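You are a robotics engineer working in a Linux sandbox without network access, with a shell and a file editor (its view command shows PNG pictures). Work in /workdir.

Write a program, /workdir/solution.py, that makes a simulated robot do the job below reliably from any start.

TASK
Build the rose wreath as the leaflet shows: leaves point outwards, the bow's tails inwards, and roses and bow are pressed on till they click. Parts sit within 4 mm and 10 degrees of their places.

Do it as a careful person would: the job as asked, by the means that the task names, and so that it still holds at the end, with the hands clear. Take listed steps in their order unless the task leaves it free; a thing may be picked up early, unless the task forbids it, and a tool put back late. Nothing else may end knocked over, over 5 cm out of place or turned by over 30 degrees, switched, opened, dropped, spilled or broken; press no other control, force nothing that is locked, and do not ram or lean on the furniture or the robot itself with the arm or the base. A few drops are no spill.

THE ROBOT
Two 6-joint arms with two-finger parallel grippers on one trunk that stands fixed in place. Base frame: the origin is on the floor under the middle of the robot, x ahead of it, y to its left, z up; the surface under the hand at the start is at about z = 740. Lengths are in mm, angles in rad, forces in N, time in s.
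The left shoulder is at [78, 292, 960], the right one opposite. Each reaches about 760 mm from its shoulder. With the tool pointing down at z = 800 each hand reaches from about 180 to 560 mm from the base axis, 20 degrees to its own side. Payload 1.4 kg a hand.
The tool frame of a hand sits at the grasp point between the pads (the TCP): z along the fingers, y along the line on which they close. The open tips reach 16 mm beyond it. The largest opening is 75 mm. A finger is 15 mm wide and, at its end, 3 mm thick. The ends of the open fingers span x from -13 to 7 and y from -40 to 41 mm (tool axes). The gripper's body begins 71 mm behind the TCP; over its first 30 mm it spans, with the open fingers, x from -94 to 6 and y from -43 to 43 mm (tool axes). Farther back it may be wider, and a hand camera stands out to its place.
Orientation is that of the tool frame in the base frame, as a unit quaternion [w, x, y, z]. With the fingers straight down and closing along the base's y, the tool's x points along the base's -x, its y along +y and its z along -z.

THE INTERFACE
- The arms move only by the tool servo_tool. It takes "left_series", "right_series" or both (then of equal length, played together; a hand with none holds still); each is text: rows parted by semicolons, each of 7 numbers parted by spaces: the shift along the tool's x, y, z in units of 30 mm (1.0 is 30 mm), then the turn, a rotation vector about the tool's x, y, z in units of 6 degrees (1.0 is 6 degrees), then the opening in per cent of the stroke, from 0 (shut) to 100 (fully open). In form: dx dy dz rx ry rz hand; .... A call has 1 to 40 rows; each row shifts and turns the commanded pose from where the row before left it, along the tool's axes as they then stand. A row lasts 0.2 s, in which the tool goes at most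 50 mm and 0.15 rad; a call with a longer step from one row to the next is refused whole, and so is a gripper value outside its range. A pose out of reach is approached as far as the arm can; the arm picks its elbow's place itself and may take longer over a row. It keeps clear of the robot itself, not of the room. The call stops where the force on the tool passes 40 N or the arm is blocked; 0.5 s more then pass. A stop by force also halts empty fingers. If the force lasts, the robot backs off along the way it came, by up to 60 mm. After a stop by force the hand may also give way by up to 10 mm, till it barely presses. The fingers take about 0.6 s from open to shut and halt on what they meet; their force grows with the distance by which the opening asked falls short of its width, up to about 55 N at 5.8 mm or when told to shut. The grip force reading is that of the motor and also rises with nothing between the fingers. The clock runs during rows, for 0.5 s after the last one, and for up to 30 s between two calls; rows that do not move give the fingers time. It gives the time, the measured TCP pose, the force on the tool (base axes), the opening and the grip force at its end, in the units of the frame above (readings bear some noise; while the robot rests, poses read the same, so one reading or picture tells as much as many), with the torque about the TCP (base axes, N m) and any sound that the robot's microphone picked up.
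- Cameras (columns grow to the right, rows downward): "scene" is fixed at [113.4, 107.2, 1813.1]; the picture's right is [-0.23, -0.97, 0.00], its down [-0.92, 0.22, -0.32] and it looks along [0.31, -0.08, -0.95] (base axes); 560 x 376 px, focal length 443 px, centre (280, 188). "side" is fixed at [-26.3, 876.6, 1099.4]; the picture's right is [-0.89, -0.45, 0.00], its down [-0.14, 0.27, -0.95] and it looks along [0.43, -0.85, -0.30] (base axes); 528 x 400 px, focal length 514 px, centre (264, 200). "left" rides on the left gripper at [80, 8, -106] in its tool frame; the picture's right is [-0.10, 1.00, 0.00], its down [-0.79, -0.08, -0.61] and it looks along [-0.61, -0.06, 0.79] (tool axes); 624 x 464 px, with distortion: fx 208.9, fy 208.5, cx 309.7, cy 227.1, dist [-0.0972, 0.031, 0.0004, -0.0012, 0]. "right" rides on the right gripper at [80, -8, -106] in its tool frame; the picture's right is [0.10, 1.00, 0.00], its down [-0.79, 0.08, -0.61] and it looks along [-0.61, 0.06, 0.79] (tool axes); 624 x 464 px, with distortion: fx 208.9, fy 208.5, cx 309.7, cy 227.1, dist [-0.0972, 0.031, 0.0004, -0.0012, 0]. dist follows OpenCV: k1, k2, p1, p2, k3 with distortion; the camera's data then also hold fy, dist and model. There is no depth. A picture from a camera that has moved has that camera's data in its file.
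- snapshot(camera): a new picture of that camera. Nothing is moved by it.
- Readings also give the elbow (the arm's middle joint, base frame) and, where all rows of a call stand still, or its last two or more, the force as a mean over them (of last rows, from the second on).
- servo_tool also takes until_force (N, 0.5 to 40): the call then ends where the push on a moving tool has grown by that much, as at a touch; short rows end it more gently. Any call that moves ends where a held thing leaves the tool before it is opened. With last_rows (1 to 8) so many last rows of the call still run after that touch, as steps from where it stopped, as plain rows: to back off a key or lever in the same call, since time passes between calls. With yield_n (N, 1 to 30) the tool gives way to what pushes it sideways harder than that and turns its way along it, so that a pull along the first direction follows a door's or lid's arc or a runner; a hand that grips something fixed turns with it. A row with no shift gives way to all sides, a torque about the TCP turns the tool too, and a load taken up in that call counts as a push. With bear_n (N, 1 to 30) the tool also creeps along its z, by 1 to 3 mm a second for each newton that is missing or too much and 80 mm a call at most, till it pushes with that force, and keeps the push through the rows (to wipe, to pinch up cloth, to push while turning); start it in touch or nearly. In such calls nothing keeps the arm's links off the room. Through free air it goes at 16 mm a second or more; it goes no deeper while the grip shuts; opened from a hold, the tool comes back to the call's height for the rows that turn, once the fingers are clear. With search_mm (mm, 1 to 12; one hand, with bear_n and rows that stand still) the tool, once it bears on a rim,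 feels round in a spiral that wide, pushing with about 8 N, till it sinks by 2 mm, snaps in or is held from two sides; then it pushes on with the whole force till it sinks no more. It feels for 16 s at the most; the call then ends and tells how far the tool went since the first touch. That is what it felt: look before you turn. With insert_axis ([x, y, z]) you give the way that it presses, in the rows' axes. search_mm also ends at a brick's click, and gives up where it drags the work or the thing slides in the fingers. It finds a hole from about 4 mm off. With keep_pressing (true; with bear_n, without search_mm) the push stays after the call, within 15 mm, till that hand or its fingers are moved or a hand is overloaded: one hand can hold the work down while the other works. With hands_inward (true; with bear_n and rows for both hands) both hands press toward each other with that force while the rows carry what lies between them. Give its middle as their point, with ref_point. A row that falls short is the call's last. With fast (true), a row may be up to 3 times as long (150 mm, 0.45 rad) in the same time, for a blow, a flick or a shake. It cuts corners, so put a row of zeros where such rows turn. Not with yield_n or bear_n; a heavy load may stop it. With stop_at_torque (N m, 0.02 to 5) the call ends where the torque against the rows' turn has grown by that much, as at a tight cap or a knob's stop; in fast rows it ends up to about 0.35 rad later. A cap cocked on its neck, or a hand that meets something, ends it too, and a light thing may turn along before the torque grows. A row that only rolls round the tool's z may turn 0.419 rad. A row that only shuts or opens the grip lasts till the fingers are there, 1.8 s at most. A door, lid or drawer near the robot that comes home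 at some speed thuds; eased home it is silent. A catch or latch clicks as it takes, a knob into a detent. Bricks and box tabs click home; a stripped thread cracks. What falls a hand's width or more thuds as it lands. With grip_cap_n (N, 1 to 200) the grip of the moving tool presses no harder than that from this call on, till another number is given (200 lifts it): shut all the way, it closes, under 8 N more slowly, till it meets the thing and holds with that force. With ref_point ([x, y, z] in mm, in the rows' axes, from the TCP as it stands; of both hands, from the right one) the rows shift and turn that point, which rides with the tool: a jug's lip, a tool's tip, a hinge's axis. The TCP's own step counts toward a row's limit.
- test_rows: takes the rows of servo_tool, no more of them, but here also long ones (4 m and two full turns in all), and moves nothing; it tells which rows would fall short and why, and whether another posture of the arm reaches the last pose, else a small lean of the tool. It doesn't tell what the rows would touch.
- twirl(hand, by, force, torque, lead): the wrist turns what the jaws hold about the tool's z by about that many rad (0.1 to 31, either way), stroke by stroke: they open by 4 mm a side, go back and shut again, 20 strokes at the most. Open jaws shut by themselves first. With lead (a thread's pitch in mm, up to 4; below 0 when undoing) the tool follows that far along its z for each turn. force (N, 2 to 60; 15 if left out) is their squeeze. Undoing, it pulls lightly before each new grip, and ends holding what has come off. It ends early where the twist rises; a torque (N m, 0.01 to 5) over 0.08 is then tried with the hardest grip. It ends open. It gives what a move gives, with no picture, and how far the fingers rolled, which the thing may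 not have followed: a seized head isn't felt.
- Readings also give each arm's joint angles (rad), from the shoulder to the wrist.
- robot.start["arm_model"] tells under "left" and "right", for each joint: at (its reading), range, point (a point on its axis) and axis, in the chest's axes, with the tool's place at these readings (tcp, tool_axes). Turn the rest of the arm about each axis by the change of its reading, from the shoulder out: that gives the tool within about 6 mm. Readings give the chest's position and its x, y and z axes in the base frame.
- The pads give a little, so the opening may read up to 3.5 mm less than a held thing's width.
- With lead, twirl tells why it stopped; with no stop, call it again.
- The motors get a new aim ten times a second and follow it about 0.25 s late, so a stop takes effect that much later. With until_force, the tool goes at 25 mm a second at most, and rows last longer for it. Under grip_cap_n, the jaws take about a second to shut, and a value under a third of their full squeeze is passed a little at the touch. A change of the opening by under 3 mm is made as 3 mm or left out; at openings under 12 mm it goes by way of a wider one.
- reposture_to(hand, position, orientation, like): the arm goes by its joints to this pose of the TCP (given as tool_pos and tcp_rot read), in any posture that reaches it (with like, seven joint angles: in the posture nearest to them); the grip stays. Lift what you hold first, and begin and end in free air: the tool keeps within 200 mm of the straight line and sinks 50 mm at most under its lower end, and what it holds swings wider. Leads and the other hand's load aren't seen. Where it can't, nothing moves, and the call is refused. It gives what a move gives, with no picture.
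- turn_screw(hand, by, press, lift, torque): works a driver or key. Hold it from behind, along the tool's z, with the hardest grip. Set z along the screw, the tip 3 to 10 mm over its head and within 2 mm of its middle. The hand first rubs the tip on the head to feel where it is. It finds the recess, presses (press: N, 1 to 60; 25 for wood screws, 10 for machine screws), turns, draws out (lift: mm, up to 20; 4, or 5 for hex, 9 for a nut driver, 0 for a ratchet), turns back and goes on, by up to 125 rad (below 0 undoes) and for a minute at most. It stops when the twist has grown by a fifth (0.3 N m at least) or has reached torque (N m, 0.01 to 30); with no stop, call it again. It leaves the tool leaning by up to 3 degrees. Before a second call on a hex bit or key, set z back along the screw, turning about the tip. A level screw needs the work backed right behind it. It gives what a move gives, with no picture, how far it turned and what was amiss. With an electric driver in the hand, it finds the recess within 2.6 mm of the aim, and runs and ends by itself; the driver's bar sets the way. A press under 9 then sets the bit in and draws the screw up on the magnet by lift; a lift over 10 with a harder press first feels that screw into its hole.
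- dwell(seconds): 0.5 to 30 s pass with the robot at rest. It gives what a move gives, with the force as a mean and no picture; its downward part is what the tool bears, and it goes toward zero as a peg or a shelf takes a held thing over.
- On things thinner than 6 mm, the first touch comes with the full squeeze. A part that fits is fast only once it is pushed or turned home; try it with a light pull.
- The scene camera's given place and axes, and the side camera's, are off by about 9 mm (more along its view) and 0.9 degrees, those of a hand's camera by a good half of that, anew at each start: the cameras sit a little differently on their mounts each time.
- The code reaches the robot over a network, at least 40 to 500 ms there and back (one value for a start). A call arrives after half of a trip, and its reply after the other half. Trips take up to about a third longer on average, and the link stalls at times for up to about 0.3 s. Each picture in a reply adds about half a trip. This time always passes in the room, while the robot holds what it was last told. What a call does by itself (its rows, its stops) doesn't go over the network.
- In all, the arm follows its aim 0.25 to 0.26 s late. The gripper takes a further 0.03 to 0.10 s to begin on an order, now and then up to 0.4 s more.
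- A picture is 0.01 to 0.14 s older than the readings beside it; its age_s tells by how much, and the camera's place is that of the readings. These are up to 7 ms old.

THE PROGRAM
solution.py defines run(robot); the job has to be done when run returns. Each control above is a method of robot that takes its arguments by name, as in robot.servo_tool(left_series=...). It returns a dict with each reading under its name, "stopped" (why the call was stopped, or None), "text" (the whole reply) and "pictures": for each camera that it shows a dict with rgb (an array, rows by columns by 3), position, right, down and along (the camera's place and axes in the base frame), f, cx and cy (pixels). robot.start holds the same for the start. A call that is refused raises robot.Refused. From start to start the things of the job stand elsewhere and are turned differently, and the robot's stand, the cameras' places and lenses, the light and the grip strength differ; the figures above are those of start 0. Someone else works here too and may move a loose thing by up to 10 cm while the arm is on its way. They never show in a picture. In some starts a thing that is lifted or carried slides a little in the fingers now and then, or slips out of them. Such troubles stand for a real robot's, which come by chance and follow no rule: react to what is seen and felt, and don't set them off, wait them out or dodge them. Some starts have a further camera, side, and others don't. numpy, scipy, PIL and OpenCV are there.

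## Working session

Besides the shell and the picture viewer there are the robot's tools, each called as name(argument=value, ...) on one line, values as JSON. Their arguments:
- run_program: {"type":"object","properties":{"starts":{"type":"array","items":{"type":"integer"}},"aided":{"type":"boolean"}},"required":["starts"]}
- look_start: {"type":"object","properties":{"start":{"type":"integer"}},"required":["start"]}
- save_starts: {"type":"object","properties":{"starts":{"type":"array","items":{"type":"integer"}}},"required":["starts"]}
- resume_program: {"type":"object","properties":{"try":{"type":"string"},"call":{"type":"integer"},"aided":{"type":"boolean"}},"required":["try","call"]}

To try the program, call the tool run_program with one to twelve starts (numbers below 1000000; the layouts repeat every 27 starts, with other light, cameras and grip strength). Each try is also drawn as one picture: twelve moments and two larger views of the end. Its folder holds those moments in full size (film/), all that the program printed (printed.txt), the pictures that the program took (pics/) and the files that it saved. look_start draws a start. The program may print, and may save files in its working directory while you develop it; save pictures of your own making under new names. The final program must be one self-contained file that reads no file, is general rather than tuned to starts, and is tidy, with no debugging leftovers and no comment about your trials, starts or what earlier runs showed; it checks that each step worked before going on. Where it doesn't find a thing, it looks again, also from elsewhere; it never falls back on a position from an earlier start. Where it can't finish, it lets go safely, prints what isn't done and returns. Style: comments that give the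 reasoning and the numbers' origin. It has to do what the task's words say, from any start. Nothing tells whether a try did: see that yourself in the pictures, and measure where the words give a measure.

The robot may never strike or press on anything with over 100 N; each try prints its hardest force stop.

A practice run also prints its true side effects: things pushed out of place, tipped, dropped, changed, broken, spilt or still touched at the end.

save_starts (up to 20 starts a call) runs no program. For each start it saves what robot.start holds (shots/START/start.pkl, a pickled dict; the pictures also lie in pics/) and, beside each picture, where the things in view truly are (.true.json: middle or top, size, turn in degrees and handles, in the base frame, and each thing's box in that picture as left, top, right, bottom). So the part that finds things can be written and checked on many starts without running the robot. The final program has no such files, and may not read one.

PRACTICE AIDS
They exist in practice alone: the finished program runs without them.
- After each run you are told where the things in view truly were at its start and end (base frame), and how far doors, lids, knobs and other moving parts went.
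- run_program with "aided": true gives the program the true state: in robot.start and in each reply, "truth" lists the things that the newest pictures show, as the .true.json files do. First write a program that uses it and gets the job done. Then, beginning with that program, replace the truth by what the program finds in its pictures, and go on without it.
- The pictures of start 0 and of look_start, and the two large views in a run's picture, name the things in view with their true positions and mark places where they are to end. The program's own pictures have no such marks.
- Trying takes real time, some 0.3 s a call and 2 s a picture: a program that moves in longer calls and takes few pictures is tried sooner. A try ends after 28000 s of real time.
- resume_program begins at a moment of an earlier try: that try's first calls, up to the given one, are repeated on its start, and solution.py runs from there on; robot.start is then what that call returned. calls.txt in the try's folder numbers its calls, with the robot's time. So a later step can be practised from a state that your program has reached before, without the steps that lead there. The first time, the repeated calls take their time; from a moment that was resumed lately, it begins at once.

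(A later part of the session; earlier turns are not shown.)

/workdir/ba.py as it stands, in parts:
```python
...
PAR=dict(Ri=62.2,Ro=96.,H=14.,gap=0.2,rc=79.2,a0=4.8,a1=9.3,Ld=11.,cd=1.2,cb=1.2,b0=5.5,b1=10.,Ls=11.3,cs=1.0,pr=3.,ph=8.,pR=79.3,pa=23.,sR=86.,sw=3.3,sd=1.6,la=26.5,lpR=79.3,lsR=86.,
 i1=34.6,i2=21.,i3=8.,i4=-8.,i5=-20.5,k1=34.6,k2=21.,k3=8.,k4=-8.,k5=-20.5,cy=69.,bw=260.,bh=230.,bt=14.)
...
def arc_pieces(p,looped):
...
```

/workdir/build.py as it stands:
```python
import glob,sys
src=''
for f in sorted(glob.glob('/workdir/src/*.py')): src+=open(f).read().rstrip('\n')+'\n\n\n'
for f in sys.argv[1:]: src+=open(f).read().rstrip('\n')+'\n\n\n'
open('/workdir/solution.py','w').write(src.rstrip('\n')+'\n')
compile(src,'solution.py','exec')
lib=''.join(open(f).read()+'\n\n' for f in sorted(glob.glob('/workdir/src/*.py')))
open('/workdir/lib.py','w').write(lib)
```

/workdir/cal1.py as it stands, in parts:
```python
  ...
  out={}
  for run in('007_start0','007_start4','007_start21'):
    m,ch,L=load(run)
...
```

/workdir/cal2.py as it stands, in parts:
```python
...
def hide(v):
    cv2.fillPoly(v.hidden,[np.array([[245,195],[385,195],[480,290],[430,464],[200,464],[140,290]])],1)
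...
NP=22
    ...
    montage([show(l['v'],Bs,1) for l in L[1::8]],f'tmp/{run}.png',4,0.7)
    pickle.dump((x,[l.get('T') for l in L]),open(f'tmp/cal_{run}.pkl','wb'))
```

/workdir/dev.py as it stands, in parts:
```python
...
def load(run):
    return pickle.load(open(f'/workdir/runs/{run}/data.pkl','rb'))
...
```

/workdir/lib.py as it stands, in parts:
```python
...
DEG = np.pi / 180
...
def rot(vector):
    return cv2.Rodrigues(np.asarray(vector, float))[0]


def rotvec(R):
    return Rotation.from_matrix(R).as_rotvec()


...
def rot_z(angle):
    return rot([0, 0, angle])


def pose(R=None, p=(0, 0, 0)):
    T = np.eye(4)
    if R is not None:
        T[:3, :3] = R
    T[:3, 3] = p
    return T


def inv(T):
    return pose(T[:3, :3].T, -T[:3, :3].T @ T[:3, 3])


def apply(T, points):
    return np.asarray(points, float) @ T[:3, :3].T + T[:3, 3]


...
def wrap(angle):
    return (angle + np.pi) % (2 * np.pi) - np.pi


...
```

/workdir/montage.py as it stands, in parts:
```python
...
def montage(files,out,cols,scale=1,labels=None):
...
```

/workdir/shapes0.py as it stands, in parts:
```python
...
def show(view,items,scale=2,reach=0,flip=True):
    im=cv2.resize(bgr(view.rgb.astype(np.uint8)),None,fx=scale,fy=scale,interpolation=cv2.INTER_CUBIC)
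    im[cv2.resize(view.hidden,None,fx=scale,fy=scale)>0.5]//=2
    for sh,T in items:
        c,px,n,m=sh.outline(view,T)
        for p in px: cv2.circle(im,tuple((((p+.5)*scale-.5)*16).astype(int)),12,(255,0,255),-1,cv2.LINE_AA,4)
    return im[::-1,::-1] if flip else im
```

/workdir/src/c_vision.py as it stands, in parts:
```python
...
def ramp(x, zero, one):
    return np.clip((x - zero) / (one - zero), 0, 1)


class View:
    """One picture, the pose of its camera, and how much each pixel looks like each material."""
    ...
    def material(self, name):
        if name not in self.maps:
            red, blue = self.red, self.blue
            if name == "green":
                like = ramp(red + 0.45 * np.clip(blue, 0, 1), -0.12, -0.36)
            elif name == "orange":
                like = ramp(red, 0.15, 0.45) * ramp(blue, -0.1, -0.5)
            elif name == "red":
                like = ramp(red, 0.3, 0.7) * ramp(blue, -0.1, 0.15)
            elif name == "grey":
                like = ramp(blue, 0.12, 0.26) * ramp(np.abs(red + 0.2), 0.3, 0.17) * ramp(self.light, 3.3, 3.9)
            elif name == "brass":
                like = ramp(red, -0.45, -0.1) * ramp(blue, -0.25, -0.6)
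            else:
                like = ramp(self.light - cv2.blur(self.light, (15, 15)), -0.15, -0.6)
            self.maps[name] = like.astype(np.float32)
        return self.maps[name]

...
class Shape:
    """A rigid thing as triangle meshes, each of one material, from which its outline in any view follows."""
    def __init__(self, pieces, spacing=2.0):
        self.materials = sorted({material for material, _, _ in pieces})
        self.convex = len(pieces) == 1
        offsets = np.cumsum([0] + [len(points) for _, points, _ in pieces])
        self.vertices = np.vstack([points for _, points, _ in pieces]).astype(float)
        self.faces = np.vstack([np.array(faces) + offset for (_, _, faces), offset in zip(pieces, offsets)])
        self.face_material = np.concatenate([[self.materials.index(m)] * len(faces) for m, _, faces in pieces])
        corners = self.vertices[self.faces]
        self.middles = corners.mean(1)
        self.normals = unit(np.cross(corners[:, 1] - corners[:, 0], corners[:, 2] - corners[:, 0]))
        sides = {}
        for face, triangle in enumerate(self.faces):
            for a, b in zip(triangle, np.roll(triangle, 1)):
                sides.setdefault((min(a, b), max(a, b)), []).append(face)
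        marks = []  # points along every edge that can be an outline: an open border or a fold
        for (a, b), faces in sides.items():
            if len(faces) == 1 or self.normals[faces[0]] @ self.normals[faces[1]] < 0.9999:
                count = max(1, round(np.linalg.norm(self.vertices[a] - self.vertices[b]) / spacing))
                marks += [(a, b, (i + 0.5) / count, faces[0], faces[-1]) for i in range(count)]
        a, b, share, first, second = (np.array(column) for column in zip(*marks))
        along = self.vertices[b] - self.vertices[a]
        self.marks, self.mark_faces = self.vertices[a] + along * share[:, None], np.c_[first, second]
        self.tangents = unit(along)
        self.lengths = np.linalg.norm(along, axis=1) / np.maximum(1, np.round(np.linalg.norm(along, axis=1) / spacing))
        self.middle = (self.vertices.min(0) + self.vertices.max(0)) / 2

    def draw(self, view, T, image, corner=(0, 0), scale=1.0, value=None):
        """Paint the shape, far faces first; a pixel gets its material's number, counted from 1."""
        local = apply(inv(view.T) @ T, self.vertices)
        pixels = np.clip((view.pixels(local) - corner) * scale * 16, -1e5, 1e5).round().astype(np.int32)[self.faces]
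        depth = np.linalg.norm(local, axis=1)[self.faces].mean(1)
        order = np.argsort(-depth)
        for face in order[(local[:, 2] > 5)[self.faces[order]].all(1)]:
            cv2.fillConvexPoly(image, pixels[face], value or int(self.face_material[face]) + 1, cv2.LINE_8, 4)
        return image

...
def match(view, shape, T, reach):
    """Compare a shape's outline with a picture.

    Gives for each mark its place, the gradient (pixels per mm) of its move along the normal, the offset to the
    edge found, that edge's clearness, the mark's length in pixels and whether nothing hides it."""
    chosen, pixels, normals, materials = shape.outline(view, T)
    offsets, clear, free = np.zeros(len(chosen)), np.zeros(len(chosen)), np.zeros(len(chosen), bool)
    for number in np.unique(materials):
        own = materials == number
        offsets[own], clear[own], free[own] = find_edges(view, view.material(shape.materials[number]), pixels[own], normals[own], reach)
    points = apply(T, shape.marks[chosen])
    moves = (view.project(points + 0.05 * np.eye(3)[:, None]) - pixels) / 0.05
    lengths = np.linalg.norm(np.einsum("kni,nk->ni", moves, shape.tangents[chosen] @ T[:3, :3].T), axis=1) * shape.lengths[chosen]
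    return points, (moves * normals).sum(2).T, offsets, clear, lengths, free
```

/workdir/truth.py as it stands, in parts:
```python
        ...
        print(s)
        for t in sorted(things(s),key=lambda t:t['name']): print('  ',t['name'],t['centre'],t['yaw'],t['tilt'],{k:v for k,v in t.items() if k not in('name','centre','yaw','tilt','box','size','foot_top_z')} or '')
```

View /workdir/tmp/a.png

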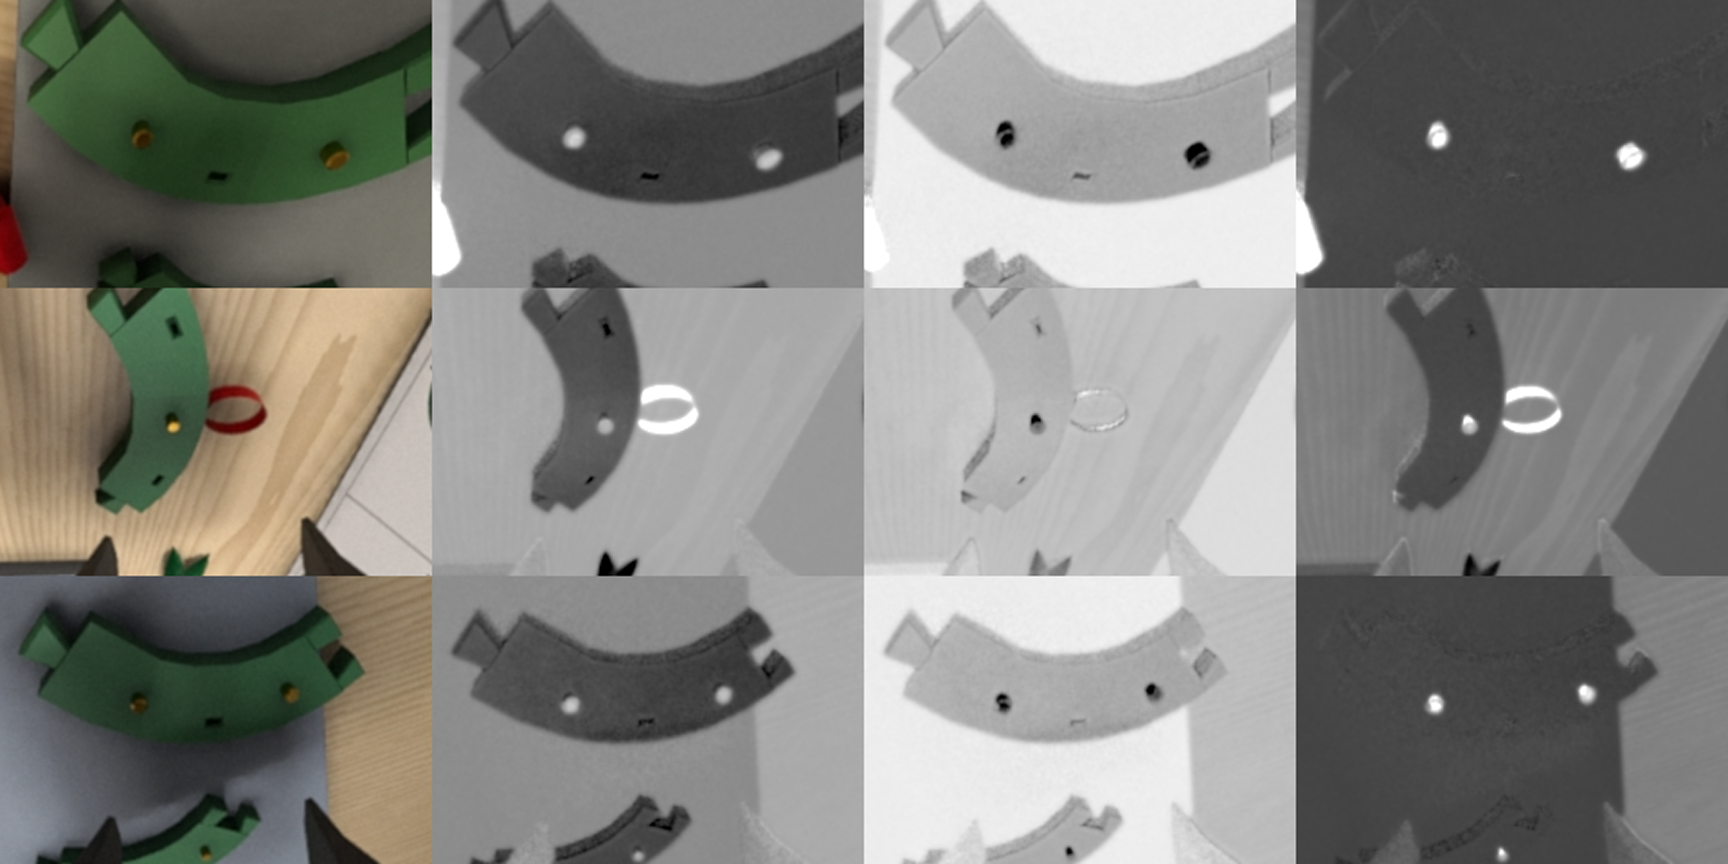

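```bash
cd /workdir; python3 - <<'E'
s=open('src/c_vision.py').read()
s=s.replace("like = ramp(red, -0.45, -0.1) * ramp(blue, -0.25, -0.6)","like = ramp(red - blue, -0.25, 0.3)")
s=s.replace("""        order = np.argsort(-depth)
""","""        order = np.argsort(self.inlaid * 1000.0 - depth)
""").replace("""        corners = self.vertices[self.faces]
""","""        self.inlaid = np.isin(np.array(self.materials)[self.face_material], ["brass", "dark"])  # always seen on top
        corners = self.vertices[self.faces]
""").replace("""        along = self.vertices[b] - self.vertices[a]
""","""        along = self.vertices[b] - self.vertices[a]
        self.abs = a, b, share  #DEV
""").replace("""    return points, (moves""","""    shape.chosen = chosen  #DEV
    return points, (moves""")
open('src/c_vision.py','w').write(s)
E
python3 build.py; cat > ba_run.py <<'E'
from ba import *
names=list(PAR); p=dict(PAR); NS=len(names)
def pieces(kind,p): return [box('grey',[-p['bw']/2,-p['bh']/2,0],[p['bw']/2,p['bh']/2,p['bt']])] if kind=='board' else arc_pieces(p,kind=='loop')
def shape_and_grad(kind,p):
    sh=Shape(pieces(kind,p),6 if kind=='board' else 1.5); a,b,s=sh.abs; D=[]
    for n in names:
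        V=(np.vstack([x[1] for x in pieces(kind,{**p,n:p[n]+1e-3})])-sh.vertices)/1e-3
        D.append(V[a]*(1-s[:,None])+V[b]*s[:,None])
    return sh,np.array(D).transpose(1,2,0)
objs={}; pics=[]
for run in('007_start0','007_start4','007_start21'):
    m,ch,L=load(run); x,Ts=pickle.load(open(f'tmp/cal_{run}.pkl','rb'))
    for b in range(2): i=2*NP+3*b; objs[run,b]=dict(kind='board',T=pose(rot_z(x[i+2]),[x[i],x[i+1],740]))
    arcs={}
    for i,l in enumerate(L):
        if not i: continue
        keys=[(run,0),(run,1)]
        for t in l['truth']:
            if 'arc' in t['name'] and t['tilt']==0:
                key=(run,tuple(t['centre'])); keys.append(key); lo='loop' in t['name']
                c=np.array([69.+16.5*lo,-1.3,11])
                objs.setdefault(key,dict(kind='loop' if lo else 'plain',T=pose(rot_z((t['yaw']+90)*DEG),t['centre']).dot(pose(None,-c)),c=c,t=t))
        v=View(l['pic'],Ts[i]); hide(v); [v.material(n) for n in('green','grey','brass','dark')]; v.red=v.blue=v.light=None
        v.rgb=v.rgb; v.maps={k:m_ for k,m_ in v.maps.items()}
        pics.append(dict(v=v,keys=keys,T0=Ts[i],run=run,i=i))
oi={k:NS+3+6*i for i,k in enumerate(objs)}; ci=NS+3+6*len(objs); N=ci+6*len(pics); off=np.zeros(3)
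def skew(v): return np.array([[0,-v[2],v[1]],[v[2],0,-v[0]],[-v[1],v[0],0]])
for it,reach in enumerate((14,14,10,8,6,4,3,3,2,2,2,2)):
    S={k:shape_and_grad(k,p) for k in('board','plain','loop')}
    H=np.zeros((N,N)); g=np.zeros(N); res={k:[] for k in S}
    def add(idx,Jm,r,w):
        H[np.ix_(idx,idx)]+=Jm.T@(Jm*w[:,None]); g[idx]+=Jm.T@(w*r)
    add(np.arange(NS),np.eye(NS),np.array([PAR[n]-p[n] for n in names]),np.full(NS,1/(0.02 if it<4 else 2)**2))
    add(NS+np.arange(3),np.eye(3),-off,np.full(3,1/4.))
    for k,o in objs.items():
        T=o['T']; idx=oi[k]+np.arange(6); z=740 if o['kind']=='board' or o['t']['foot_top_z'][0]<745 else 740+p['bt']
        rv=rotvec(T[:3,:3]@rot_z(-np.arctan2(T[1,0],T[0,0])))
        add(idx[2:5],np.eye(3),np.r_[z-T[2,3],-rv[:2]],np.array([100,1e7,1e7]))
        if o['kind']!='board':
            c=o['c']+[off[0]+off[2]*(o['kind']=='loop'),off[1],0]; d=T[:3,:3]@c
            Jm=np.zeros((3,9)); Jm[:2,:6]=np.c_[np.eye(3),-skew(d)][:2]; Jm[2,5]=1; Jm[:2,6:8]=T[:2,:2]; Jm[:2,8]=T[:2,0]*(o['kind']=='loop')
            add(np.r_[idx,NS+np.arange(3)],Jm,np.r_[(o['t']['centre']-apply(T,c))[:2],wrap((o['t']['yaw']+90)*DEG-np.arctan2(T[1,0],T[0,0]))],np.array([10,10,4e4]))
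    for j,pc in enumerate(pics):
        v=pc['v']; cj=ci+6*j+np.arange(6)
        add(cj,np.eye(6),np.r_[pc['T0'][:3,3]-v.T[:3,3],rotvec(pc['T0'][:3,:3]@v.T[:3,:3].T)],1/np.array([8,8,8,.02,.02,.02])**2)
        pc['H']=np.zeros((6,6))
        for k in pc['keys']:
            o=objs[k]; sh,D=S[o['kind']]; T=o['T']; dist=np.linalg.norm(apply(T,sh.middle)-v.T[:3,3])
            if o['kind']!='board' and dist>330: continue
            P,G,r,w=edges(v,sh,T,reach)
            if len(P)<5: continue
            w=w/(1+(r/(reach/4))**2)/(reach/4)**2*0.3; res[o['kind']]+=list(r[w>0])
            Jc=-np.c_[G,np.cross(P-v.T[:3,3],G)]; pc['H']+=Jc.T@(Jc*w[:,None])
            add(np.r_[np.arange(NS),oi[k]+np.arange(6),cj],np.c_[np.einsum('ni,nik->nk',G@T[:3,:3],D[sh.chosen]),G,np.cross(P-T[:3,3],G),Jc],r,w)
    dx=np.linalg.solve(H,g)
    for i,n in enumerate(names): p[n]+=dx[i]
    off+=dx[NS:NS+3]
    step=lambda T,d:pose(rot(d[3:])@T[:3,:3],T[:3,3]+d[:3])
    for k,o in objs.items(): o['T']=step(o['T'],dx[oi[k]:oi[k]+6])
    for j,pc in enumerate(pics): pc['v'].T=step(pc['v'].T,dx[ci+6*j:ci+6*j+6])
    print(reach,{k:(len(r),round(float(np.median(np.abs(r))),3)) for k,r in res.items()},flush=True)
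sd=np.sqrt(np.diag(np.linalg.inv(H)))
print(' '.join('%s=%.2f(%.2f)'%(n,p[n],sd[i]) for i,n in enumerate(names)),off)
print([(k[0][9:],k[1],o['T'][:2,3].round(1),round(np.arctan2(o['T'][1,0],o['T'][0,0])/DEG,2)) for k,o in objs.items() if o['kind']=='board'])
pickle.dump((p,{(pc['run'],pc['i']):(pc['v'].T,pc['H']) for pc in pics},objs),open('tmp/ba.pkl','wb'))
ims=[]
for run,i in(('007_start4',21),('007_start0',9),('007_start0',5),('007_start21',8)):
    pc=[x for x in pics if(x['run'],x['i'])==(run,i)][0]
    ims.append(show(pc['v'],[(S[objs[k]['kind']][0],objs[k]['T']) for k in pc['keys']],3)[-700:-100,500:1400])
montage(ims,'tmp/a.png',2)
E
export OMP_NUM_THREADS=1 OPENBLAS_NUM_THREADS=1; sed -i "s/v.rgb=v.rgb; v.maps=.*/v.rgb=v.rgb.astype(np.uint8); v.maps={k:(m_*255).astype(np.uint8) for k,m_ in v.maps.items()}; v.hidden=v.hidden.astype(np.uint8)/" ba_run.py; cat >> ba.py <<'E'
_edges=edges
def edges(v,sh,T,reach):
    if v.rgb.dtype!=np.uint8: return _edges(v,sh,T,reach)
    import copy; w=copy.copy(v); w.rgb=v.rgb.astype(np.float32); w.maps={k:v.maps[k].astype(np.float32)/255 for k in sh.materials}
    return _edges(w,sh,T,reach)
E
time python3 ba_run.py
```

```text
14 {'board': (25770, 1.313), 'plain': (17974, 7.677), 'loop': (3753, 5.148)}
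14 {'board': (25919, 0.422), 'plain': (22464, 1.979), 'loop': (4445, 1.626)}
10 {'board': (25694, 0.402), 'plain': (22356, 0.94), 'loop': (4727, 1.028)}
8 {'board': (25566, 0.321), 'plain': (22385, 0.815), 'loop': (4685, 0.776)}
6 {'board': (25376, 0.267), 'plain': (22255, 0.747), 'loop': (4499, 0.602)}
4 {'board': (25192, 0.219), 'plain': (22632, 0.483), 'loop': (4328, 0.504)}
3 {'board': (25061, 0.18), 'plain': (24423, 0.429), 'loop': (4255, 0.417)}
3 {'board': (25041, 0.158), 'plain': (26621, 0.4), 'loop': (4350, 0.371)}
2 {'board': (24824, 0.154), 'plain': (26551, 0.298), 'loop': (4207, 0.335)}
2 {'board': (24795, 0.135), 'plain': (26763, 0.248), 'loop': (4248, 0.308)}
2 {'board': (24764, 0.132), 'plain': (26857, 0.233), 'loop': (4299, 0.297)}
2 {'board': (24755, 0.13), 'plain': (27024, 0.228), 'loop': (4334, 0.297)}
Ri=62.67(0.15) Ro=97.04(0.17) H=13.49(0.07) gap=-0.09(0.11) rc=80.09(0.14) a0=5.05(0.11) a1=8.51(0.06) Ld=12.44(0.11) cd=1.14(0.14) cb=1.04(0.15) b0=5.59(0.09) b1=9.50(0.18) Ls=11.74(0.14) cs=0.34(0.14) pr=2.81(0.03) ph=8.11(0.11) pR=79.90(0.16) pa=23.16(0.05) sR=86.68(0.18) sw=3.50(0.09) sd=1.71(0.06) la=28.45(0.28) lpR=79.67(0.31) lsR=86.66(0.29) i1=34.60(2.00) i2=21.67(0.18) i3=8.70(0.30) i4=-8.02(0.28) i5=-21.22(0.14) k1=34.60(2.00) k2=20.80(0.98) k3=8.24(0.86) k4=-8.23(0.83) k5=-19.01(0.66) cy=69.00(2.00) bw=259.98(0.28) bh=230.35(0.24) bt=11.19(0.11) [ 3.76 -2.68 -1.35]
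[('0', 0, array([426.7, 403.2]), np.float64(-0.36)), ('0', 1, array([ 421.6, -159.6]), np.float64(-0.46)), ('4', 0, array([525.7, 294.5]), np.float64(7.89)), ('4', 1, array([ 524.1, -311.4]), np.float64(-0.09)), ('21', 0, array([469.1, 471.7]), np.float64(8.12)), ('21', 1, array([ 468.1, -132.4]), np.float64(-1.62))]
real	0m37.278s
user	0m35.494s
sys	0m1.759s
```

View /workdir/tmp/a.png

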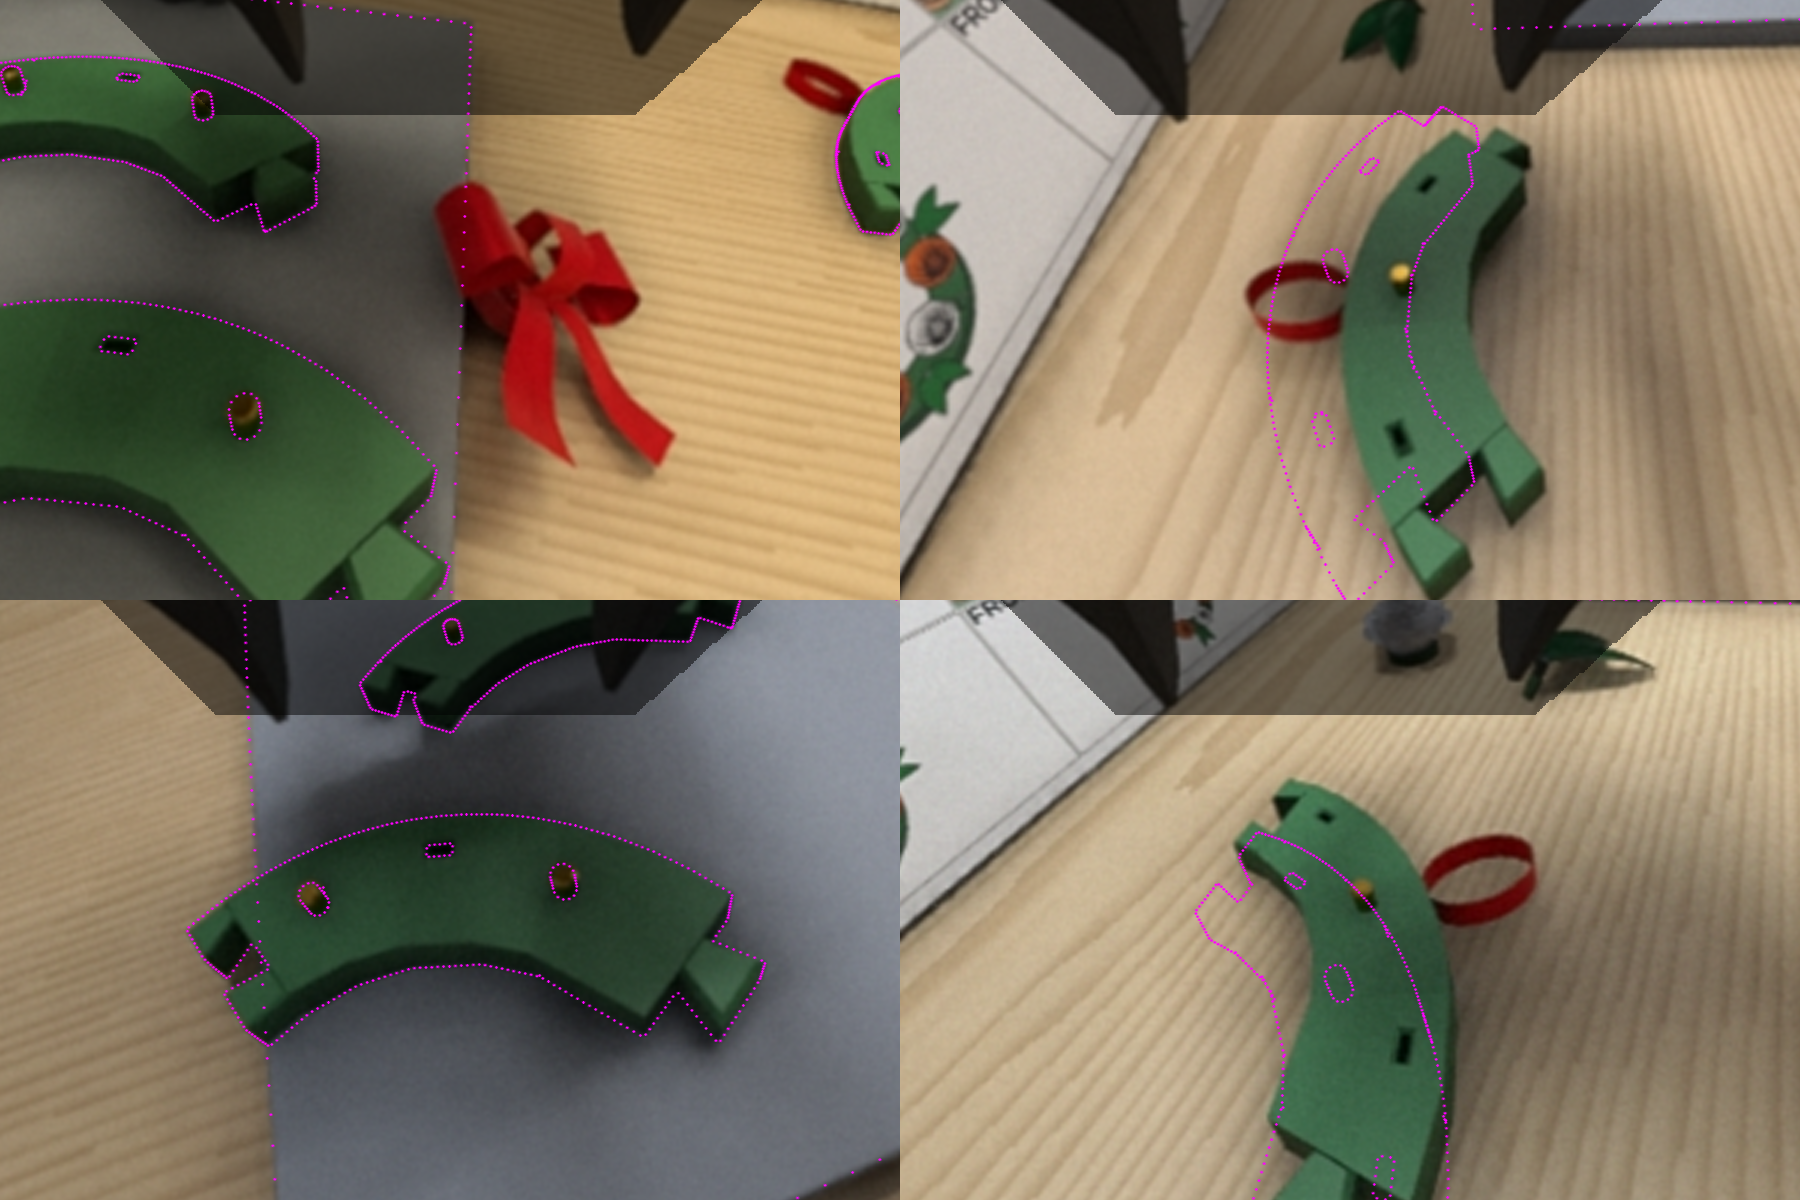

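```bash
cd /workdir && ls && wc -l src/*.py *.py
```

```text
ba.py
ba_run.py
build.py
cal1.py
cal2.py
dev.py
exps
kin0.py
lib.py
montage.py
pics
plot.py
rect.py
runs
shapes0.py
shots
solution.py
src
start0
tmp
truth.py
  137 src/a_base.py
   78 src/b_arm.py
  186 src/c_vision.py
   40 ba.py
   70 ba_run.py
    8 build.py
   42 cal1.py
   63 cal2.py
   31 dev.py
   23 kin0.py
  407 lib.py
   13 montage.py
   22 plot.py
    9 rect.py
   17 shapes0.py
  405 solution.py
   11 truth.py
 1562 total
```

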